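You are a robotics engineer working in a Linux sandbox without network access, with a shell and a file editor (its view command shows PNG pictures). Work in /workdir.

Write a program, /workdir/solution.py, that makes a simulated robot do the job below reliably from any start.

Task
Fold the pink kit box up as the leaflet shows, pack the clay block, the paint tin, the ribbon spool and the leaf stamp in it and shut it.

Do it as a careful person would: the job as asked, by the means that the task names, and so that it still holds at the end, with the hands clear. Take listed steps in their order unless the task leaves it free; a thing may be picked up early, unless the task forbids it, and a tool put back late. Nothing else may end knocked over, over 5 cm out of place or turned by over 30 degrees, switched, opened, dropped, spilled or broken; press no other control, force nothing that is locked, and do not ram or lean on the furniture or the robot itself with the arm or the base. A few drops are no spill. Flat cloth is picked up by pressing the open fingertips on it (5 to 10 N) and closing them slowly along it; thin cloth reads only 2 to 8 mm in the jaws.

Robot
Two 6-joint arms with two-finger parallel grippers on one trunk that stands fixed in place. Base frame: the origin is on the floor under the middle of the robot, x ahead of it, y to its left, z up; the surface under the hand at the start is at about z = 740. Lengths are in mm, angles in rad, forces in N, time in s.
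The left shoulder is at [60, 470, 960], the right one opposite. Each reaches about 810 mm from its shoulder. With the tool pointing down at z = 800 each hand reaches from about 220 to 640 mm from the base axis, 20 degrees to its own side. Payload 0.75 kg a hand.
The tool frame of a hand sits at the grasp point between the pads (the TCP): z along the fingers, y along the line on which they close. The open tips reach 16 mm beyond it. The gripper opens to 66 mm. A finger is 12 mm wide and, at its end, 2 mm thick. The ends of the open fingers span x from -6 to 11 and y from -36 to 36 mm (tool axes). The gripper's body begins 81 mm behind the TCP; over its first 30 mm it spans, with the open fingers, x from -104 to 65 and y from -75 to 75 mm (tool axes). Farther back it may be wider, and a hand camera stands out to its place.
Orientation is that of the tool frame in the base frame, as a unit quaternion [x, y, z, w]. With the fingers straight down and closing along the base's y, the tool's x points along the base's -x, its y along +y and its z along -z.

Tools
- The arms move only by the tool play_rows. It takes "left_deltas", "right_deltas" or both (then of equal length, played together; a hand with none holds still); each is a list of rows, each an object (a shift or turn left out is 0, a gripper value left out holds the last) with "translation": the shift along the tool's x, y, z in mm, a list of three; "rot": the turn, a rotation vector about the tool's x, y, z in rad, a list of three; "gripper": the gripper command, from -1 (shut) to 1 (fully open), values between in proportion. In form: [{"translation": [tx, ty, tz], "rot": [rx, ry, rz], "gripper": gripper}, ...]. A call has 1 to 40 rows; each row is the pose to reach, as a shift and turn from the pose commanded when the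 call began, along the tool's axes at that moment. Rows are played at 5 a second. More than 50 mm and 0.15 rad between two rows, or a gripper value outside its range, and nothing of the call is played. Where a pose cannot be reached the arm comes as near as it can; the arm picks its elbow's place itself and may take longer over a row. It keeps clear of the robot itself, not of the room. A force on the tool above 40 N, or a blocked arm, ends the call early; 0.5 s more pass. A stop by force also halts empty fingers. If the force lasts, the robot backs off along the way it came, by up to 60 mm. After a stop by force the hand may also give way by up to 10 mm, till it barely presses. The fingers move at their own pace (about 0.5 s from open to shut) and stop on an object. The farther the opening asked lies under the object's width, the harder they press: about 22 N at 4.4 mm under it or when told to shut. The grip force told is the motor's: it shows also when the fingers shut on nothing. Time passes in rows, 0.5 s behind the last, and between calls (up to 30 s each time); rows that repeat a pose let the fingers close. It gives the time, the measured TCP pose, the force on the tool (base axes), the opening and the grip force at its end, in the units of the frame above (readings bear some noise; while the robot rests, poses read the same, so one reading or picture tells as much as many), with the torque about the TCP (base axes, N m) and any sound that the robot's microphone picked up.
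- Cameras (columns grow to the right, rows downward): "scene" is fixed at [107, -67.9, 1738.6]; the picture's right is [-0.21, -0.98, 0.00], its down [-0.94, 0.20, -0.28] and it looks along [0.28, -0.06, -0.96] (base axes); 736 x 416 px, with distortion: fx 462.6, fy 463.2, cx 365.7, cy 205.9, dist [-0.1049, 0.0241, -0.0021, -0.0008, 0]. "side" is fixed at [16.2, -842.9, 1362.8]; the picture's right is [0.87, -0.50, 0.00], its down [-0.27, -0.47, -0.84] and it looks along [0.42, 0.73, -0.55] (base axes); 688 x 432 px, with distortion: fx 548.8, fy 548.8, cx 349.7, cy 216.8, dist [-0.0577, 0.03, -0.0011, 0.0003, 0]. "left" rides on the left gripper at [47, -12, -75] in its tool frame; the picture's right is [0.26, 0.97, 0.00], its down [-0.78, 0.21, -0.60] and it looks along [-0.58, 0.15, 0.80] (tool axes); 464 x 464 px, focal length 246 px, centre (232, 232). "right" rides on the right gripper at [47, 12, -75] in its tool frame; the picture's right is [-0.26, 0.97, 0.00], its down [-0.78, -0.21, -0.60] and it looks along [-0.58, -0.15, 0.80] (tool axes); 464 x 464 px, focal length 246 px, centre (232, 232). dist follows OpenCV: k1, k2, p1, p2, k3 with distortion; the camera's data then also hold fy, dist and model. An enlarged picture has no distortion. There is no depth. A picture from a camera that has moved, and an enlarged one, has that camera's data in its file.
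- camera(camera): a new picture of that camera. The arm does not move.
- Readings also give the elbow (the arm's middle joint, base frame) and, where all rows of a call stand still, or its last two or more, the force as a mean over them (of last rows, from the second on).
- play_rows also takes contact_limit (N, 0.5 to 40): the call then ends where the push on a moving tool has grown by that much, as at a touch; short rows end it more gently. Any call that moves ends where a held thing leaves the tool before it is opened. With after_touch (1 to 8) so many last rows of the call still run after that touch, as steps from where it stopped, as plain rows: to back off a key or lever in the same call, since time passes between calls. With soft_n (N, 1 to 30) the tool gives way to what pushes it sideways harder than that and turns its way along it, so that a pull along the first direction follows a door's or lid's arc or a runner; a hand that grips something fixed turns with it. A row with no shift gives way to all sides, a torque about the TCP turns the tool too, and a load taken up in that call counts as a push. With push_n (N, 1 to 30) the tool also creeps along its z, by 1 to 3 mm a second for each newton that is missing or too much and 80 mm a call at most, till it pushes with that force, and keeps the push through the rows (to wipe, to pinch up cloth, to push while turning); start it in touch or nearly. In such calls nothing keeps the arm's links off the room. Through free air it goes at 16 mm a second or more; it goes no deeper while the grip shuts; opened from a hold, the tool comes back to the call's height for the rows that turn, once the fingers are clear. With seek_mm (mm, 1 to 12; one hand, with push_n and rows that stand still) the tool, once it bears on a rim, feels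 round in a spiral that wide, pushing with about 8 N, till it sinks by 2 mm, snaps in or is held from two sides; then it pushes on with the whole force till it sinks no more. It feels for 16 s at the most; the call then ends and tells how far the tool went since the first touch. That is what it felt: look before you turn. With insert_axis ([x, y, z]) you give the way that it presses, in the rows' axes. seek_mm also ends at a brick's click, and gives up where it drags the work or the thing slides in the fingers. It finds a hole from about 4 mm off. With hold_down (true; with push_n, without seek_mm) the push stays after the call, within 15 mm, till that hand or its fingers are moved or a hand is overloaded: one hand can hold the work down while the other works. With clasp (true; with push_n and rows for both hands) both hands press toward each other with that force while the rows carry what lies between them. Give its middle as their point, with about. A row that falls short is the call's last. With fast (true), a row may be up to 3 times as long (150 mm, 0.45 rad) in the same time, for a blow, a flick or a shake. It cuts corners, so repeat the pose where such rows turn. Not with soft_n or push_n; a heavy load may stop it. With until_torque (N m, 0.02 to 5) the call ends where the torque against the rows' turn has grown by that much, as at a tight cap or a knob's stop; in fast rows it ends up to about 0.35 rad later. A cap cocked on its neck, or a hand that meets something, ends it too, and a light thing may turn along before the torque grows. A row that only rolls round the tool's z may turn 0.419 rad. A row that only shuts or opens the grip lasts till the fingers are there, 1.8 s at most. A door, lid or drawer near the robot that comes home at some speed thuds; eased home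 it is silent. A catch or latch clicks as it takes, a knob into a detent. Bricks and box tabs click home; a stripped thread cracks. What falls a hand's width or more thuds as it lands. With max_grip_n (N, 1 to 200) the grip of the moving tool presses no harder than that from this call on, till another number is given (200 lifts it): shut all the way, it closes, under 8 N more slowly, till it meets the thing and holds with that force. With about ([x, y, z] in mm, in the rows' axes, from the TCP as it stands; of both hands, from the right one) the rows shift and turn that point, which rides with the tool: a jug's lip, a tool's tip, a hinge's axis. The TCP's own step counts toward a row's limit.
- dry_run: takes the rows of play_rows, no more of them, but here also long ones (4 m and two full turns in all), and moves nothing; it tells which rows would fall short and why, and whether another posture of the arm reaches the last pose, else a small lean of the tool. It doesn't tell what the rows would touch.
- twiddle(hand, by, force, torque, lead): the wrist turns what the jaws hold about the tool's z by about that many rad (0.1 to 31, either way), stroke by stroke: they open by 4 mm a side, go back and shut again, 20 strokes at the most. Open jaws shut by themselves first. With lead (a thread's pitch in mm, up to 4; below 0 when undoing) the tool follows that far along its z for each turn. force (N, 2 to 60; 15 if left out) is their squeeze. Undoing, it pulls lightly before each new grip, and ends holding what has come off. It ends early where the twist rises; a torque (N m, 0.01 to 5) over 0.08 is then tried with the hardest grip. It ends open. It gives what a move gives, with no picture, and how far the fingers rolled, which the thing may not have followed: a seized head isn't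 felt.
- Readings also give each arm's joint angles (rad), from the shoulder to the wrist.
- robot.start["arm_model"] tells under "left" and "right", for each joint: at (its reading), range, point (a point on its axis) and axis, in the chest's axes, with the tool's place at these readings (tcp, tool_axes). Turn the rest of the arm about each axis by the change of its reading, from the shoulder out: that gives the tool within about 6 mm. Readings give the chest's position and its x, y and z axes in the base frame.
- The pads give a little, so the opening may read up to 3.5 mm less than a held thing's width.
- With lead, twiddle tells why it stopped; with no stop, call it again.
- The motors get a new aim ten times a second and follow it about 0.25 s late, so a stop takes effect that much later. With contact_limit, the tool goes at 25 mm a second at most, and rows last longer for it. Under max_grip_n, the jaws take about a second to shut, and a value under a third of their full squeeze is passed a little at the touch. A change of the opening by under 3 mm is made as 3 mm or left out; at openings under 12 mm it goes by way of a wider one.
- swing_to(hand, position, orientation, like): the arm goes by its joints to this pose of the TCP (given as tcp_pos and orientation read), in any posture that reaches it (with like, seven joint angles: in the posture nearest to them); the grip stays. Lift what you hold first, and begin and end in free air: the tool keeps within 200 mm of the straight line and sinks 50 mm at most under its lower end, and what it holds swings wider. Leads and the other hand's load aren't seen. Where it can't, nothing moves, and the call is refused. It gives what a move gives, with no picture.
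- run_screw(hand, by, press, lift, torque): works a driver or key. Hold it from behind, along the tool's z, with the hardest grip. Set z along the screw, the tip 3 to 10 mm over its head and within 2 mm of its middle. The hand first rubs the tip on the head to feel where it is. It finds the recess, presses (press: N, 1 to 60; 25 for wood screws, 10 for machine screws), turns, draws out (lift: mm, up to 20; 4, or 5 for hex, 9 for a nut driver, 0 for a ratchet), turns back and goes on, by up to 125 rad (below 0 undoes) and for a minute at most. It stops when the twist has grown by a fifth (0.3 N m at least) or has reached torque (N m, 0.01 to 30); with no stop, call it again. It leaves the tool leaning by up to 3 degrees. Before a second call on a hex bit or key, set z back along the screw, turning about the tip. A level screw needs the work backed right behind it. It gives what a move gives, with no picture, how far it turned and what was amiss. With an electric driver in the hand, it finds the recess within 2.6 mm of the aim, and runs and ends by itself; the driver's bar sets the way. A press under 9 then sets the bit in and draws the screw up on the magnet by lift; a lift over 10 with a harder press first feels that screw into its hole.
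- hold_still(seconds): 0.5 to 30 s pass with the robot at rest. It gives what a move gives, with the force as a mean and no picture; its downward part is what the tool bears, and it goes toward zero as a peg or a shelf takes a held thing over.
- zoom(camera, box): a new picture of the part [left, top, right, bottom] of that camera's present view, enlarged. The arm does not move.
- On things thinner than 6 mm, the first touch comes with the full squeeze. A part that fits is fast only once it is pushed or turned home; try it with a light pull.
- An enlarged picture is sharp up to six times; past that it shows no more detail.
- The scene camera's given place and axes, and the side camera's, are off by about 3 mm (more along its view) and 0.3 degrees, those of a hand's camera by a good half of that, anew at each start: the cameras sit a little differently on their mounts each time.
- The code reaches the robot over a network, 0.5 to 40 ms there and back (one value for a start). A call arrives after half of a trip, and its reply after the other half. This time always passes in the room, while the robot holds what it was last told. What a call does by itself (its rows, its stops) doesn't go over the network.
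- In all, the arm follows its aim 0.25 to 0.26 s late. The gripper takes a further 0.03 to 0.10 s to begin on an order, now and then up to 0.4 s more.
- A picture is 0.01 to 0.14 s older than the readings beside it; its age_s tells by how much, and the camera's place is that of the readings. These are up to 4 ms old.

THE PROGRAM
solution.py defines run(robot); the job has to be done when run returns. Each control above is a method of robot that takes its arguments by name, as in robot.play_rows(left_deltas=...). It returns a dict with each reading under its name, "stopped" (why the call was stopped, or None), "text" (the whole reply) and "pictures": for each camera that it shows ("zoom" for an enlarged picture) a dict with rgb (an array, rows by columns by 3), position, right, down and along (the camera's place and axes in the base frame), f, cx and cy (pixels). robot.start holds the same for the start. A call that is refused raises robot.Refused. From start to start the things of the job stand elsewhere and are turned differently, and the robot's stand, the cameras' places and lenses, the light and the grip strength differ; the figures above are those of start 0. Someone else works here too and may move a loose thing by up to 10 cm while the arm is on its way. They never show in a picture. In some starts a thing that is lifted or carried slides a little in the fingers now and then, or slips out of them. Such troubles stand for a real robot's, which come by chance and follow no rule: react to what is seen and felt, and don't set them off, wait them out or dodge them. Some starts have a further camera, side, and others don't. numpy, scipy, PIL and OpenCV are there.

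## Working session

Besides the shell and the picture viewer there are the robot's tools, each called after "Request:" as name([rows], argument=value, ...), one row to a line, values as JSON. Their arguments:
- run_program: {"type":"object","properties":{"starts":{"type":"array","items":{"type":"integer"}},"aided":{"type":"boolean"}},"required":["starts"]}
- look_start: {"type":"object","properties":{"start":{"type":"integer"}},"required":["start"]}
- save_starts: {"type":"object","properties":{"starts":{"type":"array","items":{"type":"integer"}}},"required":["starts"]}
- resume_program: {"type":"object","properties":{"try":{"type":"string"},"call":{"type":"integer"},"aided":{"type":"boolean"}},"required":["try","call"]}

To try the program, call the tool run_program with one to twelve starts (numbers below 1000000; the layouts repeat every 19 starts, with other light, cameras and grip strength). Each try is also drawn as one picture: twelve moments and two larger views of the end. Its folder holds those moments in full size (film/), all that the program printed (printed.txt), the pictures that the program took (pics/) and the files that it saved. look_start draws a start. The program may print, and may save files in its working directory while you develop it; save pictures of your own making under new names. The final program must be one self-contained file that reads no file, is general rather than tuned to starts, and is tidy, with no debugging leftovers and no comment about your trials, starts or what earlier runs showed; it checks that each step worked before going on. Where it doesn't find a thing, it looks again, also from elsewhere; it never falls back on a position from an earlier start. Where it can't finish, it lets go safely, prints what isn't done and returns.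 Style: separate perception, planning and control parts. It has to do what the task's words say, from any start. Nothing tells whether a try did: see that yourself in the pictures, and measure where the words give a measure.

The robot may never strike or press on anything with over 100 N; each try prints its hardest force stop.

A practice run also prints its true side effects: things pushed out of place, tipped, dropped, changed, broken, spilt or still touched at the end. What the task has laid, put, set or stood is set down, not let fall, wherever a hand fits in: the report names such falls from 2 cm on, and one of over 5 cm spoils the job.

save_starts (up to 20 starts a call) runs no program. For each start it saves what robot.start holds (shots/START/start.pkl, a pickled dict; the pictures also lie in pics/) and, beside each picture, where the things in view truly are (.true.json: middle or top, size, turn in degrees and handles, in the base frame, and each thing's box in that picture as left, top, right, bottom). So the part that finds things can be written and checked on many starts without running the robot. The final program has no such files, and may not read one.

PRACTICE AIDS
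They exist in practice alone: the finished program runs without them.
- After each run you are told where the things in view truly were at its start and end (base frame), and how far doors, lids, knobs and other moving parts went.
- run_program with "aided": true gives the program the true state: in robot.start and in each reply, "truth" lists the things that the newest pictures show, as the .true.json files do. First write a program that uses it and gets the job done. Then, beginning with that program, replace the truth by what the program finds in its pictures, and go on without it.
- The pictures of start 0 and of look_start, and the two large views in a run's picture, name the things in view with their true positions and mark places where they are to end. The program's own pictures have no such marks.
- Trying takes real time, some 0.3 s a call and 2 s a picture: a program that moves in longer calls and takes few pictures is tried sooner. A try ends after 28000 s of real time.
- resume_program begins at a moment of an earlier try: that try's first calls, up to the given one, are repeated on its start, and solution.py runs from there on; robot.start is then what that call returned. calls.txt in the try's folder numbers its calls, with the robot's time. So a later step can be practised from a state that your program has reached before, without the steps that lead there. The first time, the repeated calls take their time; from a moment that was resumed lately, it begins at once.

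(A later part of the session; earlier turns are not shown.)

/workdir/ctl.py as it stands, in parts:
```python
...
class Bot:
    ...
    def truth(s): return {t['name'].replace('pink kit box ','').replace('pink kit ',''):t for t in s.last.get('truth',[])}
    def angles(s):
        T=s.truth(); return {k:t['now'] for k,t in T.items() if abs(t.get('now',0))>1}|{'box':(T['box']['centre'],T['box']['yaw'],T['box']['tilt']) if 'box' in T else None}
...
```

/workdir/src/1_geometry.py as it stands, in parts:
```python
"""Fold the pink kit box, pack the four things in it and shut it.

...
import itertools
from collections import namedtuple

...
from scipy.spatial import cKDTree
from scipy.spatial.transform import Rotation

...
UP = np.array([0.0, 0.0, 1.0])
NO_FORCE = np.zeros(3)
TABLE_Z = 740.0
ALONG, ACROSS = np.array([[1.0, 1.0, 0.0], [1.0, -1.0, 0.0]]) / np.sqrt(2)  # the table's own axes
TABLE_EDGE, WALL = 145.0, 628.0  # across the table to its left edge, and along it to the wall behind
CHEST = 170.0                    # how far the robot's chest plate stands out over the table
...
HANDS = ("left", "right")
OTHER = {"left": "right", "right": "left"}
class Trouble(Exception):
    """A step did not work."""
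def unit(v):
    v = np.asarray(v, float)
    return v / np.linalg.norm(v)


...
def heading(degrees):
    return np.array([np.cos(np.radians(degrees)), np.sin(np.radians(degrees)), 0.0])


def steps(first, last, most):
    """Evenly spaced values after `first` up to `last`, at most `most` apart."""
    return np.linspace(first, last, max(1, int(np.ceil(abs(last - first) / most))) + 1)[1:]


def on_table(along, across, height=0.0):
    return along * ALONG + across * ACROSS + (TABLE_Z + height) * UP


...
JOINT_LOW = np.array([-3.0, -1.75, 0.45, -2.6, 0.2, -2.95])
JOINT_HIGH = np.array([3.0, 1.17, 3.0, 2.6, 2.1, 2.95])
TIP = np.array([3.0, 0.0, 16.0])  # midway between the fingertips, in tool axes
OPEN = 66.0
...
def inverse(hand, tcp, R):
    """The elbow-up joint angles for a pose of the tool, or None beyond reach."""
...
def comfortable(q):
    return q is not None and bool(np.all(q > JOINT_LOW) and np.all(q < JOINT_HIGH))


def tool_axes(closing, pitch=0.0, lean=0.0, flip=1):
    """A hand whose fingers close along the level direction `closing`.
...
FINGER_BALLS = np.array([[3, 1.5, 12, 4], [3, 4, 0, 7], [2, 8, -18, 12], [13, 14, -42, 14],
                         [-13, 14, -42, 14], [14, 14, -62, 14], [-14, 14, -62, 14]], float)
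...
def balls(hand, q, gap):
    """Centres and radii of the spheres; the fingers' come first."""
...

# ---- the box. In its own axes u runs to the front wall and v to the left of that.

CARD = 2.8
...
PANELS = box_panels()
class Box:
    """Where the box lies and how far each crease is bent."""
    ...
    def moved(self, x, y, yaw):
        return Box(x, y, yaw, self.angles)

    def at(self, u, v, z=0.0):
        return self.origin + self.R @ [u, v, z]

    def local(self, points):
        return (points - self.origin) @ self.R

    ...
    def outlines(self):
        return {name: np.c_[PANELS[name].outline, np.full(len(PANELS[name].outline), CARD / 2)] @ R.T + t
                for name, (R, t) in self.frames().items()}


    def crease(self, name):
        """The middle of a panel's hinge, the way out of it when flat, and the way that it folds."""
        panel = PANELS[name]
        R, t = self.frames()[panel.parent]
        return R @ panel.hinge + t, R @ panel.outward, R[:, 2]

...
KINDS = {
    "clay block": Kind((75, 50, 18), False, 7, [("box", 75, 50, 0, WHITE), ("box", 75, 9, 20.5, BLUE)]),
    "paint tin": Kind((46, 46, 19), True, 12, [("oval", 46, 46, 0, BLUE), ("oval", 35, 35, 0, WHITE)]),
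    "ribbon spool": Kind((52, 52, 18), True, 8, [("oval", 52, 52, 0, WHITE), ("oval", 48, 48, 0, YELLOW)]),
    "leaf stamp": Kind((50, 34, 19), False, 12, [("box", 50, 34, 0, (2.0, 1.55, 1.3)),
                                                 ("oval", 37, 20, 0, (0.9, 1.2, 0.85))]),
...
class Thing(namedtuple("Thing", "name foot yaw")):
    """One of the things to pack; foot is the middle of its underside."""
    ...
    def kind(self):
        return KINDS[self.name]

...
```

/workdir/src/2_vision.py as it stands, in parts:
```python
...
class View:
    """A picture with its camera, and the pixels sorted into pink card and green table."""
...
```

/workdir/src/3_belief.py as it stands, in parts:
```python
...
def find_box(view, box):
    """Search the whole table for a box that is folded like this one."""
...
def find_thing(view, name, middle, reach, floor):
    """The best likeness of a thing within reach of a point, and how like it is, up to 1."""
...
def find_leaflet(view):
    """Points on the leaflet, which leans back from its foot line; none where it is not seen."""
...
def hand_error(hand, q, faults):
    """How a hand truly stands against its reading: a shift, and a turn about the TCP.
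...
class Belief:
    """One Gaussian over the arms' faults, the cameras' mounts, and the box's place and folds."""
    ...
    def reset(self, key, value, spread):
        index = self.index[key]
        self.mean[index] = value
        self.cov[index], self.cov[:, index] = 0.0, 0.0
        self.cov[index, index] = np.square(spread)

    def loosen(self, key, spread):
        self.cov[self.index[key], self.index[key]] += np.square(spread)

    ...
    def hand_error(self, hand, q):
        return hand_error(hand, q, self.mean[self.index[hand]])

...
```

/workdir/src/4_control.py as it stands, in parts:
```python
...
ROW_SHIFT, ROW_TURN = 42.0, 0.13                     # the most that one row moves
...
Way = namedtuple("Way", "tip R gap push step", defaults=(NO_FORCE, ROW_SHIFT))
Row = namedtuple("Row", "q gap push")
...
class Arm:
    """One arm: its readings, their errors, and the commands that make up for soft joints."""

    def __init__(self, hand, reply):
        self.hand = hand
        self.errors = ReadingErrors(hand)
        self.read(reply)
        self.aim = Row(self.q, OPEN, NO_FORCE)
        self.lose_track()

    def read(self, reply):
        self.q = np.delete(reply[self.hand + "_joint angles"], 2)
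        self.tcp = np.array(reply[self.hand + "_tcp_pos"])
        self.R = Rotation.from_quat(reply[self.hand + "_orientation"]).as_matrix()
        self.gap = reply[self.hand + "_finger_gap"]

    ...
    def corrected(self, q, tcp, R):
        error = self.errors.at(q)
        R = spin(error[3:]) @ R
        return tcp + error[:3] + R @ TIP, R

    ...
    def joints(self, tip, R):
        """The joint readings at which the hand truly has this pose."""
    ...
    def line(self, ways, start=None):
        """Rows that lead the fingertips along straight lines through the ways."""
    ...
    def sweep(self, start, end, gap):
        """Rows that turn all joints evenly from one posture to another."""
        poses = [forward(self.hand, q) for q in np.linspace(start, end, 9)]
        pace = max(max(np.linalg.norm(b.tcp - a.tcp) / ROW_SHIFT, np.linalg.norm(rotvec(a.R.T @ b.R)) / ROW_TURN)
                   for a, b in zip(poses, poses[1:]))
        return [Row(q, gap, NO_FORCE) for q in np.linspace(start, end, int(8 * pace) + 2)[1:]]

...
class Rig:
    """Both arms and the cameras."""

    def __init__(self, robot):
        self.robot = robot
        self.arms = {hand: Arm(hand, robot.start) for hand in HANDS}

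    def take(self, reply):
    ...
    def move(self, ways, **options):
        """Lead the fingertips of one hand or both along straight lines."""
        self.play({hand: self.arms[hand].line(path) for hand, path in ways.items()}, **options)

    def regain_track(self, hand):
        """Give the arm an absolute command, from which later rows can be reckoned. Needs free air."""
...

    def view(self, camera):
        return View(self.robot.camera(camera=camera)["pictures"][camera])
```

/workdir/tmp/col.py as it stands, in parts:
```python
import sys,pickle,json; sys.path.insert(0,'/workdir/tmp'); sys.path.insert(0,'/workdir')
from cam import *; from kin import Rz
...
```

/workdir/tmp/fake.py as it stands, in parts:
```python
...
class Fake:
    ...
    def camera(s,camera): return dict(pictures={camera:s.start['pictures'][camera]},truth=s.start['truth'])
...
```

```bash
cd /workdir && python3 - <<'E'
s=open('src/4_control.py').read()
s=s.replace('''    def __init__(self, hand, reply):
        self.hand = hand
        self.errors = ReadingErrors(hand)
''','''    def __init__(self, hand, belief, reply):
        self.hand, self.belief = hand, belief
''')
s=s.replace("self.errors.at(q)","self.belief.hand_error(self.hand, q)")
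s=s.replace('''    def __init__(self, robot):
        self.robot = robot
        self.arms = {hand: Arm(hand, robot.start) for hand in HANDS}
''','''    def __init__(self, robot, belief):
        self.robot = robot
        self.arms = {hand: Arm(hand, belief, robot.start) for hand in HANDS}
''')
s=s.replace('''    def view(self, camera):
        return View(self.robot.camera(camera=camera)["pictures"][camera])
''','''    def shoot(self, camera):
        view = View(self.robot.camera(camera=camera)["pictures"][camera])
        if camera in HANDS:
            return Shot(camera, view, self.arms[camera].q, self.arms[camera].tcp)
        return Shot(camera, view, None, view.origin)
''')
open('src/4_control.py','w').write(s)
E
cat > src/5_planning.py <<'E'

# ======================================================================== planning

HOME = {"left": Way(np.array([330.0, 290.0, 910.0]), tool_axes(heading(90)), OPEN),
        "right": Way(np.array([260.0, -380.0, 980.0]), tool_axes(heading(90)), OPEN)}
FINGERS = 2 * len(FINGER_BALLS)
NOTHING = np.zeros((0, 3))

# One way of doing a step: ways(subject) gives the hand's path for the box or thing as last seen.
Stroke = namedtuple("Stroke", "hand ways cost")
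Plan = namedtuple("Plan", "score stroke spheres")


class Room:
    """What a hand must keep clear of. Its fingers may come up to what is touchable."""

    def __init__(self, solid, touchable=NOTHING):
        far = [[0.0, 0.0, 0.0]]
        self.for_fingers = cKDTree(np.vstack([solid, far]))
        self.for_body = cKDTree(np.vstack([solid, touchable, far]))

    def clearance(self, centres, radii):
        """How far the spheres of some postures stay outside the margins, at the least."""
        fingers, body = centres[:, :FINGERS], centres[:, FINGERS:]
        chest = np.maximum(centres[..., 0] - CHEST, centres[..., 2] - 880)
        return min(np.min(np.minimum(chest - 15, WALL - 8 - centres @ ALONG) - radii),
                   np.min(self.for_fingers.query(fingers)[0] - radii[:, :FINGERS]),
                   np.min(np.minimum(self.for_body.query(body)[0], body[..., 2] - TABLE_Z) - radii[:, FINGERS:]) - 6)


def spheres_along(hand, rows):
    centres, radii = zip(*(balls(hand, row.q, row.gap) for row in rows))
    return np.array(centres), np.array(radii)


def apart(one, other):
    """How far two arms' spheres stay outside their margin."""
    (a, a_radii), (b, b_radii) = one, other
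    return np.min(cdist(a.reshape(-1, 3), b.reshape(-1, 3)) - a_radii.reshape(-1, 1) - b_radii.ravel()) - 15


def feasible(arms, strokes, subject, room):
    """The strokes that can be reached and keep clear, best first."""
    plans = []
    for stroke in strokes:
        ways = stroke.ways(subject)
        ways = ways[:-1:1 + len(ways) // 9] + ways[-1:]
        if not all(comfortable(inverse(stroke.hand, way.tip - way.R @ TIP, way.R)) for way in ways):
            continue
        try:
            rows = [Row(arms[stroke.hand].joints(way.tip, way.R), way.gap, NO_FORCE) for way in ways]
        except Trouble:
            continue
        q = np.array([row.q for row in rows])
        slack = min(np.min(q - JOINT_LOW), np.min(JOINT_HIGH - q))
        spheres = spheres_along(stroke.hand, rows)
        clearance = room.clearance(*spheres)
        if slack > 0 and clearance > 0:
            plans.append(Plan(min(clearance, 12) + 40 * min(slack, 0.3) - stroke.cost, stroke, spheres))
    return sorted(plans, key=lambda plan: -plan.score)


def best_pair(firsts, seconds):
    """The best two plans, for different hands, that keep clear of each other."""
    best, best_score = None, -np.inf
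    for first, second in itertools.product(firsts[:30], seconds[:150]):
        if first.stroke.hand != second.stroke.hand and first.score + second.score + 15 > best_score:
            gap = apart(first.spheres, second.spheres)
            score = first.score + second.score + min(gap, 30) / 2
            if gap > 0 and score > best_score:
                best, best_score = (first.stroke, second.stroke), score
    if best is None:
        raise Trouble("the two hands find no room for this step")
    return best


def route(arm, goal, room, other):
    """Rows that take a hand to a goal through free air, or None."""
    start, others = arm.goal._replace(push=NO_FORCE), spheres_along(other.hand, [other.aim])

    def least(rows):
        spheres = spheres_along(arm.hand, rows)
        lowest = np.min(spheres[0][..., 2] - spheres[1]) - TABLE_Z
        return min(room.clearance(*spheres), apart(spheres, others), lowest - 10)

    last = Row(arm.joints(goal.tip, goal.R), goal.gap, NO_FORCE)
    needed = min(5, least([arm.aim]) - 1, least([last]) - 1)
    home = arm.joints(HOME[arm.hand].tip, HOME[arm.hand].R)
    for stops, rise in itertools.product(([], [home]), (0, 30, 70, 120)):
        top = max(min(start.tip[2], goal.tip[2]) + rise, 0)
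        try:
            up, down = (way._replace(tip=way.tip + max(top - way.tip[2], 0) * UP) for way in (start, goal))
            rows, descent = arm.line([up]), arm.line([goal], down)
            for q in stops + [arm.joints(down.tip, down.R)]:
                rows += arm.sweep(rows[-1].q, q, goal.gap)
        except Trouble:
            continue
        if least(rows + descent) >= needed:
            return rows + descent
    return None


# ---- strokes on the box. A crease that was bent by some angle springs back about half way.

CREASE_STIFFNESS = 340 * np.pi / 180 / 177  # N mm for each degree and each mm of its length
HOLD_FORCE, EDGE_FORCE = 15.0, 10.0
LEANS = (0, 10, -10, 20, -20, 30, -30)


def spring_back(bent):
    return 0.53 * max(bent - 7, 0)


def crease_moment(length, bent):
    return CREASE_STIFFNESS * length * (bent - spring_back(bent))


def swing(out, inward, degrees):
    return np.cos(np.radians(degrees)) * out + np.sin(np.radians(degrees)) * inward


def by_pad(pad, closing, R, gap, push=NO_FORCE, step=ROW_SHIFT):
    """The way that brings the tip of the finger behind `closing` to a point."""
    jaw = R[:, 1] * np.sign(R[:, 1] @ closing)
    return Way(pad + jaw * gap / 2, R, gap, push, step)


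def press_ways(box, spot, closing, pitch, lean, flip):
    """Shut fingers come down on a spot of the flat card and press."""
    R = tool_axes(box.R @ heading(closing), pitch, lean, flip)
    tip = box.at(*spot, CARD + 6 * abs(R[2, 0]))
    return [Way(tip + 62 * UP, R, 0), Way(tip + 8 * UP, R, 0, step=20), Way(tip, R, 0, -HOLD_FORCE * UP, 5)]


def presses(hands, spots):
    tilts = ((0, 0), (15, 0), (30, 0), (0, 20), (0, -20), (25, 20), (25, -20), (40, 0))
    return [Stroke(hand, partial(press_ways, spot=spot, closing=closing, pitch=pitch, lean=lean, flip=flip),
                   pitch / 10 + abs(lean) / 6)
            for hand, spot, closing, (pitch, lean), flip
            in itertools.product(hands, spots, range(0, 360, 45), tilts, (1, -1))]


def raise_ways(box, name, size, last, along, lean, flip, edge_force=EDGE_FORCE):
    """One finger lifts a flat panel by its edge and bends it over to the angle `last`.

    size is the panel's width out of the hinge, the hinge's length, and the finger's lever.
    """
    (hinge, out, up), (width, length, lever) = box.crease(name), size
    hinge, angle = hinge + along * np.cross(up, out), box.angles[name]
    corner = 6 * abs(np.sin(np.radians(lean))) - CARD / 2

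    def way(radial, height, push=NO_FORCE, step=6, pitch=4):
        return by_pad(hinge + radial * out + (height + corner) * up, -out, tool_axes(-out, pitch, lean, flip),
                      OPEN, push, step)

    ways = [way(width + 6, 66), way(width + 6, 8, step=20), way(width + 5, 0, -4 * up)]
    if angle < 30:
        ways.append(way(width, 0, -edge_force * out - 2.5 * up, 3))
        for bent in steps(0, np.degrees(np.arcsin(22 / width)), 3):
            point, moment = swing(out, up, bent) * width, crease_moment(length, bent)
            ways.append(way(point @ out, point @ up, -edge_force * out + moment / width * up * 0.5))
    else:
        ways[1:] = [way(width + 6, 20, step=20)]
    first = np.degrees(np.arcsin(26 / lever))
    for bent in np.r_[first, steps(first, last, 8)]:
        point = swing(out, up, bent) * lever + swing(out, up, bent - 90) * CARD / 2
        ways.append(way(point @ out, point @ up + CARD / 2, swing(out, up, bent + 90) * crease_moment(length, bent) / lever,
                        pitch=np.interp(bent, (first, last), (4, 12))))
    for bent in steps(last, min(spring_back(last) - 15, 50), 22):
        point = swing(out, up, bent) * lever
        ways.append(way(point @ out + 2, point @ up + 3, step=20, pitch=12))
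    clear = max(width * np.cos(np.radians(spring_back(last))) + 10, point @ out + 2)
    return ways + [way(clear, 30, step=20, pitch=4), way(clear, width + 18, step=25, pitch=4)]


def ear_ways(box, name, along, lean, flip):
    """One finger swings an ear in, then both pinch it against its side wall."""
    hinge, out, inward = box.crease(name)
    rise = np.cross(out, inward) * np.sign(np.cross(out, inward) @ UP)
    closing, pitch = unit(inward * [1, 1, 0]), 90 - box.angles[PANELS[name].parent]
    R, lever = tool_axes(closing, pitch, lean, flip), 33
    hinge = hinge + along * rise

    def way(bent, gap, lift=0.0, push=NO_FORCE, step=7):
        pad = hinge + lever * swing(out, inward, bent) + lift * rise
        return by_pad(pad, -inward, R, gap, push, step)

    ways = [way(-35, 46, 62), way(-35, 46, step=20)]
    for bent in steps(-35, 165, 12):
        across = lever * np.sin(np.radians(bent))
        push = swing(out, inward, bent + 90) * crease_moment(43, bent) / lever * (0 < bent < 110)
        ways.append(way(bent, 46 if bent < 70 else across + np.interp(bent, (70, 110), (12, 2)), push=push))
    pinch = hinge - lever * out + CARD / 2 * inward
    ways += [Way(pinch, R, 5.0)] * 2 + [Way(pinch + 14 * inward, R, 50, step=10), Way(pinch + 14 * inward + 50 * rise, R, 50, step=20)]
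    return ways


def roll_ways(box, along, lean, flip):
    """The inner finger rolls the front wall's top over the ears, the outer one backs the wall, and both squeeze."""
    pivot, lever, wall = np.array([87.0, 50.0]), 35, 91.5 + CARD / 2

    def way(u, z, pitch, gap, push=(0, 0), step=6):
        R = tool_axes(-box.u, pitch, lean, flip)
        return by_pad(box.at(u, along, z), box.u, R, gap, push[0] * box.u + push[1] * UP, step)

    edge = box.local(box.outlines()["inner"]).mean(0) * 2 - box.local(box.outlines()["top"]).mean(0)
    start = max(edge[0] + 16, 110)
    ways = [way(start, edge[2] + 20, 20, 30), way(start, min(edge[2] - 18, 78), 20, 30, step=20),
            way(100, 82, 20, 30, (-3, 0), 8)]
    for rolled in steps(0, 165, 8):
        sin, cos = np.sin(np.radians(rolled)), np.cos(np.radians(rolled))
        u, z = pivot + lever * np.array([-sin, cos]) + 3.5 * np.array([cos, sin])
        pitch = np.interp(rolled, (110, 165), (22, 4))
        gap = (wall + np.interp(rolled, (55, 85), (14, 0)) - u) / np.cos(np.radians(pitch))
        force = crease_moment(170, rolled / 2) / lever
        backed = np.interp(rolled, (80, 100), (0, 1))
        push = (-max(force * cos * (1 - backed), 3), -force * sin * np.interp(rolled, (120, 165), (1, 0)))
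        ways.append(way(u, z, pitch, max(gap, 30) if rolled < 55 else gap, push))
    R, middle = tool_axes(-box.u, 0, lean, flip), box.at(88, along, 16)
    return ways + [Way(middle, R, 8, step=4), Way(middle, R, 0), Way(middle, R, 0), Way(middle, R, 40),
                   Way(middle + 55 * UP, R, 40, step=20)]


def variants(ways, alongs, leans=LEANS, hands=HANDS, **fixed):
    """All the ways of making a stroke, the later places along the hinge costing more."""
    return [Stroke(hand, partial(ways, along=along, lean=lean, flip=flip, **fixed), abs(lean) / 4 + rank)
            for hand, (rank, along), lean, flip in itertools.product(hands, enumerate(alongs), leans, (1, -1))]


# ---- strokes on the things

Grip = namedtuple("Grip", "closing pitch lean flip")  # closing counts from the thing's length


def grip_width(thing, grip):
    return thing.kind.size[0 if grip.closing % 180 == 0 else 1]


def grip_ways(thing, grip, slack, rise):
    """Down around a thing, with the fingers `slack` wider than it."""
    R = tool_axes(heading(thing.yaw + grip.closing), *grip[1:])
    gap = min(OPEN, grip_width(thing, grip) + slack)
    tip = thing.foot + (4 + 6 * abs(R[2, 0]) + gap / 2 * abs(R[2, 1])) * UP
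    return [Way(tip + rise * UP, R, gap), Way(tip + 24 * UP, R, gap, step=20), Way(tip, R, gap, step=8)]


def grips(thing):
    closings = range(0, 360, 30) if thing.kind.round else (90, 270) if thing.kind.size[0] > 56 else range(0, 360, 90)
    pitches = (0,) if thing.kind.round else (0, 8, -8)
    return [Grip(closing, pitch, lean, 1)
            for closing, pitch, lean in itertools.product(closings, pitches, LEANS + (38, -38))]


def grip_cost(thing, grip):
    return abs(grip.lean) / 4 + abs(grip.pitch) + (grip_width(thing, grip) > min(thing.kind.size[:2])) * 3
E
sed -i 's/^from collections import namedtuple/from collections import namedtuple\nfrom functools import partial/; s/^from scipy.spatial.transform/from scipy.spatial.distance import cdist\nfrom scipy.spatial.transform/' src/1_geometry.py
cat > src/6_job.py <<'E'

# ========================================================================= the job

def box_on_table(along, across, folds=None):
    return Box(*on_table(along, across)[:2], 45.0, folds)


FRONT_PLACE, BACK_PLACE = (178, 295), (390, 315)


class Job:
    def __init__(self, robot):
        self.belief = Belief()
        self.rig = Rig(robot, self.belief)
        self.arms = self.rig.arms
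        self.things, self.leaflet = {}, NOTHING
        self.belief.reset("box", [*TABLE_MIDDLE[:2], 0], 100)
        self.box_known = False

    @property
    def box(self):
        return self.belief.box

    # ---- looking

    def look(self, camera):
        """Take a picture and learn from the box in it. Gives the view as corrected, and whether the box fitted."""
        shot = self.rig.shoot(camera)
        fit = self.belief.observe(shot) if self.box_known else None
        if camera == "scene" and not (fit and fit.good):
            found = find_box(self.belief.corrected(shot), self.box)
            self.belief.reset("box", [found.x, found.y, found.yaw], [8, 8, 3])
            fit = self.belief.observe(shot)
            self.box_known = fit.good
        return self.belief.corrected(shot), bool(fit and fit.good)

    def note_things(self, view, names):
        """Find these things on the table, the clearest first."""
        found = sorted((find_thing(view, name, TABLE_MIDDLE, 400, TABLE_Z) for name in names), key=lambda f: -f[1])
        for name in names:
            self.things.pop(name, None)
        for thing, likeness in found:
            if likeness > 0.75 and all(np.linalg.norm(thing.foot - other.foot) > 30 for other in self.things.values()):
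                self.things[thing.name] = thing

    def room(self, touching_box=False, without=None):
        things = [thing.cloud() for name, thing in self.things.items() if name != without]
        box = self.box.cloud() if self.box_known else NOTHING
        if touching_box:
            return Room(np.vstack([self.leaflet, *things]), box)
        return Room(np.vstack([self.leaflet, *things, box[box[:, 2] > TABLE_Z + 5]]))

    # ---- moving

    def travel(self, hand, goal):
        arm, other = self.arms[hand], self.arms[OTHER[hand]]
        target = spheres_along(hand, [Row(arm.joints(goal.tip, goal.R), goal.gap, NO_FORCE)])
        rows = apart(target, spheres_along(other.hand, [other.aim])) > 0 and route(arm, goal, self.room(), other)
        if not rows and goal is not HOME[hand]:
            self.go_home(other.hand)
            rows = route(arm, goal, self.room(), other)
        if not rows:
            raise Trouble(f"the {hand} hand finds no free way")
        self.rig.play({hand: rows})

    def go_home(self, *hands):
        for hand in hands:
            if np.linalg.norm(self.arms[hand].goal.tip - HOME[hand].tip) > 25:
                self.travel(hand, HOME[hand])

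    def approach(self, *strokes):
        """Bring each hand to the start of its stroke."""
        goals = {stroke.hand: stroke.ways(self.box)[0] for stroke in strokes}
        for _ in range(2):
            for hand, goal in goals.items():
                if np.linalg.norm(self.arms[hand].goal.tip - goal.tip) > 1 or np.abs(self.arms[hand].goal.R - goal.R).max() > 0.02:
                    self.travel(hand, goal)

    # ---- the steps

    def survey(self):
        for hand in HANDS:
            self.rig.regain_track(hand)
        self.go_home(*HANDS)
        view, _ = self.look("scene")
        if not self.box_known:
            raise Trouble("the box is not to be seen")
        self.leaflet = find_leaflet(view)
        self.note_things(view, KINDS)

    def calibrate(self):
        """Each hand looks at the blank from several sides, which shows the faults of its readings."""
        for hand in HANDS:
            box = self.box
            for facing in (-100, -35, 35, 100):
                strokes = []
                for spot, closing, pitch, lean in itertools.product(((130, 0), (60, 60), (60, -60), (0, -90)),
                                                                    (-15, 0, 15), (0, 20, -20), (0, 20, -20)):
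                    R = tool_axes(heading(90 + facing + closing), pitch, lean)
                    way = Way(box.at(*spot, 120) + 45 * unit(R[:, 0] * [1, 1, 0]), R, OPEN)
                    strokes.append(Stroke(hand, lambda _, way=way: [way], (abs(pitch) + abs(lean - 10) + abs(closing)) / 8))
                for plan in feasible(self.arms, strokes, box, self.room())[:1]:
                    self.approach(plan.stroke)
                    self.look(hand)
            self.go_home(hand)

    def slide_blank(self):
        """Both hands press on the flat blank and slide it to where its front half is in reach."""
        for _ in range(4):
            box, goal = self.box, box_on_table(*FRONT_PLACE)
            twist = (goal.yaw - box.yaw + 180) % 360 - 180
            if np.linalg.norm(goal.origin - box.origin) < 10 and abs(twist) < 4:
                return

            def sliding(stroke):
                def ways(box):
                    ways = stroke.ways(box)
                    for part in np.linspace(0, 1, 3)[1:]:
                        there = box.moved(*(box.origin + part * (goal.origin - box.origin))[:2], box.yaw + part * twist)
                        ways.append(stroke.ways(there)[-1]._replace(step=5))
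                    return ways
                return stroke._replace(ways=ways)

            room = self.room(touching_box=True)
            left, right = best_pair(*(feasible(self.arms, map(sliding, presses([hand], spots)), box, room) for hand, spots in
                                      (("left", [(120, 60), (70, 70)]), ("right", [(-30, -100), (30, -100)]))))
            self.approach(left, right)
            self.look("left")
            paths = {stroke.hand: stroke.ways(self.box) for stroke in (left, right)}
            self.rig.move({hand: ways[:3] for hand, ways in paths.items()})
            count = int(max(np.linalg.norm(ways[-1].tip - ways[2].tip) for ways in paths.values()) / 12) + 2
            self.rig.move({hand: [way._replace(step=np.linalg.norm(way.tip - last.tip) / (count - 0.5) + 0.01)
                                  for last, way in zip(ways[2:], ways[3:])] for hand, ways in paths.items()})
            self.expect(goal, 25)
            self.lift_off(*HANDS)
            self.go_home(*HANDS)
            self.look("scene")
        raise Trouble("the blank would not slide into place")

    def expect(self, box, spread):
        self.belief.reset("box", [box.x, box.y, box.yaw], [spread, spread, spread / 3])

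    def lift_off(self, *hands):
        paths = {}
        for hand in hands:
            arm = self.arms[hand]
            there = arm.goal._replace(tip=arm.tip, push=NO_FORCE)
            paths[hand] = [there, there._replace(tip=there.tip + 62 * UP, step=20)]
        self.rig.move(paths)

    def held_stroke(self, strokes, spots, folds):
        """One hand holds the card down while the other makes a stroke; folds is what should come of it."""
        room = self.room(touching_box=True)
        workers = feasible(self.arms, strokes, self.box, room)
        hands = {OTHER[plan.stroke.hand] for plan in workers[:30]}
        holding_room = Room(np.vstack([room.for_fingers.data, self.standing(self.box), self.standing(self.box.bent(folds))]))
        worker, holder = best_pair(workers, feasible(self.arms, presses(hands, spots), self.box, holding_room))
        self.approach(holder, worker)
        self.look(worker.hand)
        self.rig.move({holder.hand: holder.ways(self.box)})
        self.rig.move({worker.hand: worker.ways(self.box)})
        self.lift_off(holder.hand)
        self.belief.loosen("box", [4, 4, 2])
        for name, angle in folds.items():
            self.belief.reset(name, angle, 15)
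        self.look(worker.hand)
        self.look("scene")

    @staticmethod
    def standing(box):
        cloud = box.cloud()
        return cloud[cloud[:, 2] > TABLE_Z + 6]

    def raise_sides(self):
        for mark, sign in (("-", -1), ("+", 1)):
            name = "side" + mark
            alongs = (-40 * sign,) if sign > 0 else (0,)
            strokes = variants(raise_ways, alongs, LEANS[:5], name=name, size=(48, 177, 38), last=130)
            self.held_stroke(strokes, [(-alongs[0] * sign, -sign * v) for v in (45, 65)], {name: spring_back(130)})

    def fold_front_ears(self):
        for mark, sign in (("-", -1), ("+", 1)):
            name = "front ear" + mark
            strokes = variants(ear_ways, (-6,), LEANS[:5], name=name)
            self.held_stroke(strokes, [(u, -sign * v) for u in (40, 0) for v in (30, 55)],
                             {name: 85, "side" + mark: self.box.angles["side" + mark]})

    def raise_front(self):
        strokes = variants(raise_ways, (0,), name="front", size=(101.5, 173, 38), last=92, edge_force=6)
        self.held_stroke(strokes, [(u, 0) for u in (-60, -30, 0)], {"front": 44, "top": 5, "inner": 5})

    def roll_front(self):
        self.held_stroke(variants(roll_ways, (0,)), [(u, 0) for u in (-60, -30)],
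                         {"front": 90, "top": 90, "inner": 90, "side+": 88, "side-": 88, "front ear+": 90, "front ear-": 90})
E
cat > dev.py <<'E'
"""development harness: runs stages of the job from src/, with checkpoints and comparisons with the truth"""
import glob,pickle,copy,os,sys,time,traceback,types
M=types.ModuleType('job'); sys.modules['job']=M
exec(compile(''.join(open(f).read() for f in sorted(glob.glob('/workdir/src/[1-9]*.py'))),'ALL','exec'),M.__dict__)
globals().update({k:v for k,v in M.__dict__.items() if not k.startswith('__')})
np.set_printoptions(precision=1,suppress=True,linewidth=220)
TN={'side-':'left side','side+':'right side','front ear-':'left front ear','front ear+':'right front ear','back ear-':'left back ear','back ear+':'right back ear','front':'front wall','top':'wall top','inner':'inner wall','back':'back wall','lid':'lid','wing-':'left lid wing','wing+':'right lid wing','flap':'lid flap'}
class Proxy:
    def __init__(s,r,n=0): s.r=r; s.n=n; s.start=r.start; s.Refused=r.Refused; s.truth={}; s.time=0; s.note(r.start); s.log=open('log.txt','a')
    def note(s,rep):
        for t in rep.get('truth') or []: s.truth[t['name']]=t
        s.time=rep.get('time',s.time); s.last=rep
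    def __getattr__(s,k):
        def f(*a,**kw):
            s.n+=1; rep=getattr(s.r,k)(*a,**kw); s.note(rep)
            for l in rep.get('text','').split('\n'):
                if 'sound' in l.lower() or 'click' in l.lower(): print('   [%d] %s'%(s.n,l[:110]))
            return rep
        return f
def L(*a): print(*a,file=open('log.txt','a'))
def st(p): return np.array([p@ALONG,p@ACROSS])
def state(job,tag=''):
    r=job.rig.robot; b=job.box; t=r.truth.get('pink kit box'); e=''
    if t: e='err %s'%np.r_[b.origin[:2]-t['centre'][:2],(b.yaw+90-t['yaw']+180)%360-180]
    print(tag,'#%d t=%.0f'%(r.n,r.time),'box',st(b.origin),'%.1f'%b.yaw,e,' '.join('%s=%.0f'%(k.replace(' ear','E'),a) for k,a in b.angles.items() if abs(a)>1))
def save(job,name):
    r=job.rig.robot; job.rig.robot=None; pickle.dump((job,r.n),open(f'ck_{name}.pkl','wb')); job.rig.robot=r
def load(robot,path):
    job,n=pickle.load(open(path,'rb')); job.rig.robot=Proxy(robot,n); return job
def hook():
    obs=M.Belief.observe
    def observe(s,shot):
        f=obs(s,shot); L('look',shot.camera,f.matched,round(f.share,2),f.values[:3],np.degrees(f.values[3:6]),f.values[6:]); 
        if not f.good: print('  poor fit',shot.camera,f.matched,round(f.share,2))
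        return f
    M.Belief.observe=observe
    play=M.Rig.play
    def p(s,paths,**k):
        try: play(s,paths,**k)
        finally: L('#%d'%s.robot.n,*['%s n=%d tip %s z%.1f miss %s gap %.1f'%(h,len(r),st(s.arms[h].tip),s.arms[h].tip[2]-740,s.arms[h].tip-s.arms[h].goal.tip,s.arms[h].gap) for h,r in paths.items()])
    M.Rig.play=p
    bp=M.best_pair
    def b(f,s):
        L('plans',len(f),len(s)); r=bp(f,s); L('pair',*[(x.hand,getattr(x.ways,'keywords',None)) for x in r]); return r
    M.best_pair=b
hook()
def stages(robot,names,ck=None):
    job=load(robot,ck) if ck else M.Job(Proxy(robot))
    try:
        for n in names:
            t0=time.process_time(); (getattr(job,n) if isinstance(n,str) else lambda:n(job))(); n=n if isinstance(n,str) else n.__name__
            state(job,n+' cpu%.0f'%(time.process_time()-t0)); save(job,n)
    except Exception: print(traceback.format_exc()[-700:]); state(job,'FAILED')
    return job
E
cat > solution.py <<'E'
exec(open('/workdir/dev.py').read())
def run(robot):
    stages(robot,['survey','calibrate','slide_blank','raise_sides','fold_front_ears','raise_front','roll_front'])
E
cat > tmp/dry.py <<'E'
"""plan all stages offline: the fake robot plays the rows, and looks change nothing"""
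import sys,os; sys.path.insert(0,'/workdir/tmp'); os.chdir('/tmp')
from fake import Fake
exec(open('/workdir/dev.py').read())
f=Fake(int(sys.argv[1])); open('log.txt','w')
T={t['name']:t for t in f.start['truth']}
def look(s,cam): s.box_known=True; return None,True
def note(s,v,names): pass
M.Job.look=look; M.Job.note_things=note; M.find_leaflet=lambda v:M.NOTHING
def put(job):
    t=T['pink kit box']; job.expect(Box(*t['centre'][:2],t['yaw']-90),1)
    if len(sys.argv)>3:
      for n in KINDS:
        if n in T: job.things[n]=Thing(n,np.array([*T[n]['centre'][:2],740.]),T[n]['yaw'])
stages(f,[put]+sys.argv[2].split(','))
E
python3 tmp/dry.py 9 survey,calibrate,slide_blank,raise_sides,fold_front_ears,raise_front,roll_front; grep -v '^#' /tmp/log.txt
```

```text
put cpu0 #0 t=0 box [163.3 292. ] 49.0 err [0. 0. 0.] 
survey cpu0 #4 t=6 box [163.3 292. ] 49.0 err [0. 0. 0.] 
calibrate cpu1 #14 t=38 box [163.3 292. ] 49.0 err [0. 0. 0.] 
slide_blank cpu2 #21 t=56 box [178. 295.] 45.0 err [12.5  8.3 -4. ] 
raise_sides cpu2 #33 t=96 box [178. 295.] 45.0 err [12.5  8.3 -4. ] side+=65 side-=65
fold_front_ears cpu2 #44 t=136 box [178. 295.] 45.0 err [12.5  8.3 -4. ] side+=65 side-=65 frontE+=85 frontE-=85
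raise_front cpu1 #50 t=154 box [178. 295.] 45.0 err [12.5  8.3 -4. ] front=44 top=5 inner=5 side+=65 side-=65 frontE+=85 frontE-=85
Traceback (most recent call last):
  File "<string>", line 51, in stages
  File "ALL", line 1252, in roll_front
  File "ALL", line 1216, in held_stroke
  File "<string>", line 44, in b
  File "ALL", line 877, in best_pair
job.Trouble: the two hands find no room for this step

FAILED #50 t=154 box [178. 295.] 45.0 err [12.5  8.3 -4. ] front=44 top=5 inner=5 side+=65 side-=65 frontE+=85 frontE-=85
plans 152 199
pair ('left', None) ('right', None)
plans 5 98
pair ('right', {'along': 0, 'lean': 0, 'flip': 1, 'name': 'side-', 'size': (48, 177, 38), 'last': 130}) ('left', {'spot': (0, 65), 'closing': 225, 'pitch': 40, 'lean': 0, 'flip': -1})
plans 14 183
pair ('left', {'along': -40, 'lean': -20, 'flip': -1, 'name': 'side+', 'size': (48, 177, 38), 'last': 130}) ('right', {'spot': (40, -45), 'closing': 0, 'pitch': 25, 'lean': 20, 'flip': -1})
plans 4 197
pair ('right', {'along': -6, 'lean': -20, 'flip': -1, 'name': 'front ear-'}) ('left', {'spot': (40, 55), 'closing': 225, 'pitch': 15, 'lean': 0, 'flip': -1})
plans 6 300
pair ('left', {'along': -6, 'lean': 10, 'flip': -1, 'name': 'front ear+'}) ('right', {'spot': (40, -55), 'closing': 45, 'pitch': 0, 'lean': 0, 'flip': 1})
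plans 4 212
pair ('left', {'along': 0, 'lean': 20, 'flip': -1, 'name': 'front', 'size': (101.5, 173, 38), 'last': 92, 'edge_force': 6}) ('right', {'spot': (-60, 0), 'closing': 45, 'pitch': 15, 'lean': 0, 'flip': 1})
plans 0 0
```

```bash
cd /workdir && cat >> dev.py <<'E'
def why(job,strokes,subject,room):
    for s in strokes:
        ways=s.ways(subject); k=getattr(s.ways,'keywords',{})
        try: rows=[Row(job.arms[s.hand].joints(w.tip,w.R),w.gap,NO_FORCE) for w in ways]
        except Trouble: continue
        q=np.array([r.q for r in rows]); sl=np.minimum(q-JOINT_LOW,JOINT_HIGH-q); i,j=np.unravel_index(sl.argmin(),sl.shape)
        c,r=spheres_along(s.hand,rows); f=FINGERS
        parts=dict(chest=np.maximum(c[...,0]-CHEST,c[...,2]-880)-15-r,wall=WALL-8-c@ALONG-r,fing=room.for_fingers.query(c[:,:f])[0]-r[:,:f],body=room.for_body.query(c[:,f:])[0]-r[:,f:]-6,table=c[:,f:,2]-740-r[:,f:]-6)
        print(s.hand,{a:b for a,b in k.items() if a not in('size','name','last')},'slack %.2f way%d q%d'%(sl.min(),i,j+1),' '.join('%s %.0f@%d,%d'%(n,p.min(),*np.unravel_index(p.argmin(),p.shape)) for n,p in parts.items() if p.min()<20))
E
cat > tmp/w1.py <<'E'
import sys,os; sys.path.insert(0,'/workdir/tmp'); os.chdir('/tmp')
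from fake import Fake
exec(open('/workdir/dev.py').read())
job=load(Fake(9),'/tmp/ck_raise_front.pkl')
why(job,variants(roll_ways,(0,)),job.box,job.room(touching_box=True))
for w in roll_ways(job.box,0,0,1): print(job.box.local(w.tip),'%.0f'%w.gap,w.push@job.box.R,np.degrees(np.arcsin(w.R[2,1])).round())
E
python3 tmp/w1.py
```

```text
left {'along': 0, 'lean': 0, 'flip': 1} slack -0.19 way17 q6 body 0@16,0
left {'along': 0, 'lean': 0, 'flip': -1} slack -0.07 way0 q3 body 0@16,3
left {'along': 0, 'lean': 10, 'flip': 1} slack -0.18 way19 q6 body -2@16,0
left {'along': 0, 'lean': 10, 'flip': -1} slack 0.19 way24 q2 body -1@16,3
left {'along': 0, 'lean': 20, 'flip': 1} slack -0.16 way20 q6 body -7@16,0
left {'along': 0, 'lean': 20, 'flip': -1} slack 0.31 way24 q2 body -5@16,3
left {'along': 0, 'lean': 30, 'flip': 1} slack -0.18 way20 q6 body -14@16,0
left {'along': 0, 'lean': 30, 'flip': -1} slack 0.16 way20 q5 body -11@16,3
[209.6  -0.  121.5] 30 [0. 0. 0.] 20.0
[209.6  -0.   72.9] 30 [0. 0. 0.] 20.0
[114.1   0.   76.9] 30 [-3.  0.  0.] 20.0
[99.6 -0.  79.5] 30 [-3.   0.  -0.1] 22.0
[94.8 -0.  79. ] 30 [-3.   0.  -0.3] 22.0
[91.6  0.  77.3] 33 [-3.   0.  -0.6] 22.0
[89.3 -0.  74.6] 38 [-3.   0.  -0.9] 22.0
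[87.2  0.  71.4] 42 [-3.   0.  -1.3] 22.0
[85.3 -0.  67.6] 47 [-3.   0.  -1.8] 22.0
[83.6 -0.  63.5] 50 [-3.   0.  -2.2] 22.0
[80.3 -0.  59.8] 49 [-3.   0.  -2.7] 22.0
[77.3 -0.  55.9] 48 [-3.   0.  -3.1] 22.0
[74.6 -0.  51.8] 46 [-3.   0.  -3.5] 22.0
[72.6  0.  47.5] 44 [-3.   0.  -3.9] 22.0
[72.4 -0.  42.6] 44 [-3.   0.  -4.2] 22.0
[72.5  0.  37.8] 44 [-3.   0.  -4.4] 22.0
[72.9  0.  33.2] 43 [-3.   0.  -4.5] 22.0
[73.7 -0.  30. ] 41 [-3.   0.  -4.5] 19.0
[74.7  0.  26.9] 38 [-3.   0.  -3.8] 17.0
[76.1  0.  24.1] 35 [-3.   0.  -2.9] 14.0
[77.7  0.  21.7] 31 [-3.  0. -2.] 12.0
[79.5 -0.  19.5] 27 [-3.   0.  -1.1] 9.0
[81.5  0.  17.8] 23 [-3.   0.  -0.4] 7.0
[83.7 -0.  16.5] 18 [-3.  0.  0.] 4.0
[88.  0. 16.] 8 [0. 0. 0.] 0.0
[88.  0. 16.] 0 [0. 0. 0.] 0.0
[88.  0. 16.] 0 [0. 0. 0.] 0.0
[88.  0. 16.] 40 [0. 0. 0.] 0.0
[88.  0. 71.] 40 [0. 0. 0.] 0.0
```

```bash
cd /workdir && python3 - <<'E'
s=open('src/6_job.py').read()
s=s.replace('''        room = self.room(touching_box=True)
        workers = feasible(self.arms, strokes, self.box, room)
        hands = {OTHER[plan.stroke.hand] for plan in workers[:30]}
        holding_room = Room(np.vstack([room.for_fingers.data, self.standing(self.box), self.standing(self.box.bent(folds))]))
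''','''        before, after = self.box.cloud(), self.box.bent(folds).cloud()
        still = before[np.linalg.norm(after - before, axis=1) < 15]
        workers = feasible(self.arms, strokes, self.box, Room(self.obstacles(), still))
        hands = {OTHER[plan.stroke.hand] for plan in workers[:30]}
        holding_room = Room(np.vstack([self.obstacles(), standing(before), standing(after)]))
''')
s=s.replace('''    @staticmethod
    def standing(box):
        cloud = box.cloud()
        return cloud[cloud[:, 2] > TABLE_Z + 6]

''','')
s=s.replace('''    def room(self, touching_box=False, without=None):
        things = [thing.cloud() for name, thing in self.things.items() if name != without]
        box = self.box.cloud() if self.box_known else NOTHING
        if touching_box:
            return Room(np.vstack([self.leaflet, *things]), box)
        return Room(np.vstack([self.leaflet, *things, box[box[:, 2] > TABLE_Z + 5]]))
''','''    def obstacles(self, without=None):
        return np.vstack([self.leaflet] + [thing.cloud() for name, thing in self.things.items() if name != without])

    def room(self, without=None):
        return Room(np.vstack([self.obstacles(without), standing(self.box.cloud())]))
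''')
s=s.replace("room = self.room(touching_box=True)","room = self.room()")
open('src/6_job.py','w').write(s)
s=open('src/5_planning.py').read()
s=s.replace('''def spheres_along(''','''def standing(cloud):
    return cloud[cloud[:, 2] > TABLE_Z + 7]


def spheres_along(''')
open('src/5_planning.py','w').write(s)
E
python3 tmp/dry.py 9 survey,calibrate,slide_blank,raise_sides,fold_front_ears,raise_front,roll_front | tail -2; tail -8 /tmp/log.txt; for i in 0 3 11 16 8; do python3 tmp/dry.py $i survey,calibrate,slide_blank | tail -1;  grep plans /tmp/log.txt; done
```

```text
raise_front cpu1 #50 t=154 box [178. 295.] 45.0 err [12.5  8.3 -4. ] front=44 top=5 inner=5 side+=65 side-=65 frontE+=85 frontE-=85
roll_front cpu1 #56 t=174 box [178. 295.] 45.0 err [12.5  8.3 -4. ] front=90 top=90 inner=90 side+=88 side-=88 frontE+=90 frontE-=90
#50 right n=7 tip [104.6 294.3] z51.4 miss [2.1 4.3 6.6] gap 0.0
plans 3 125
pair ('left', {'along': 0, 'lean': 20, 'flip': -1}) ('right', {'spot': (-60, 0), 'closing': 135, 'pitch': 0, 'lean': -20, 'flip': -1})
#51 right n=15 tip [123.  295.3] z74.2 miss [3.8 3.3 7.3] gap 0.0
#52 left n=5 tip [388.8 294.7] z112.9 miss [ 0.6  1.  -8.6] gap 30.0
#53 right n=7 tip [100.5 298.4] z-15.2 miss [-10.  -14.8 -20. ] gap 0.0
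#55 left n=48 tip [262.5 299.7] z88.6 miss [ 0.8 -5.8 17.6] gap 40.0
#56 right n=7 tip [105.4 299.4] z52.9 miss [4.2 2.7 6.1] gap 0.0
slide_blank cpu2 #21 t=56 box [178. 295.] 45.0 err [27.5 72.3 10. ] 
plans 77 192
slide_blank cpu2 #21 t=56 box [178. 295.] 45.0 err [ 55.5  56.3 -19. ] 
plans 58 191
slide_blank cpu1 #20 t=54 box [178. 295.] 45.0 err [  0.5 151.3 -20. ] 
plans 35 168
slide_blank cpu1 #21 t=58 box [178. 295.] 45.0 err [ 25.5 121.3   4. ] 
plans 46 189
slide_blank cpu1 #21 t=58 box [178. 295.] 45.0 err [26.5 69.3 20. ] 
plans 55 183
```

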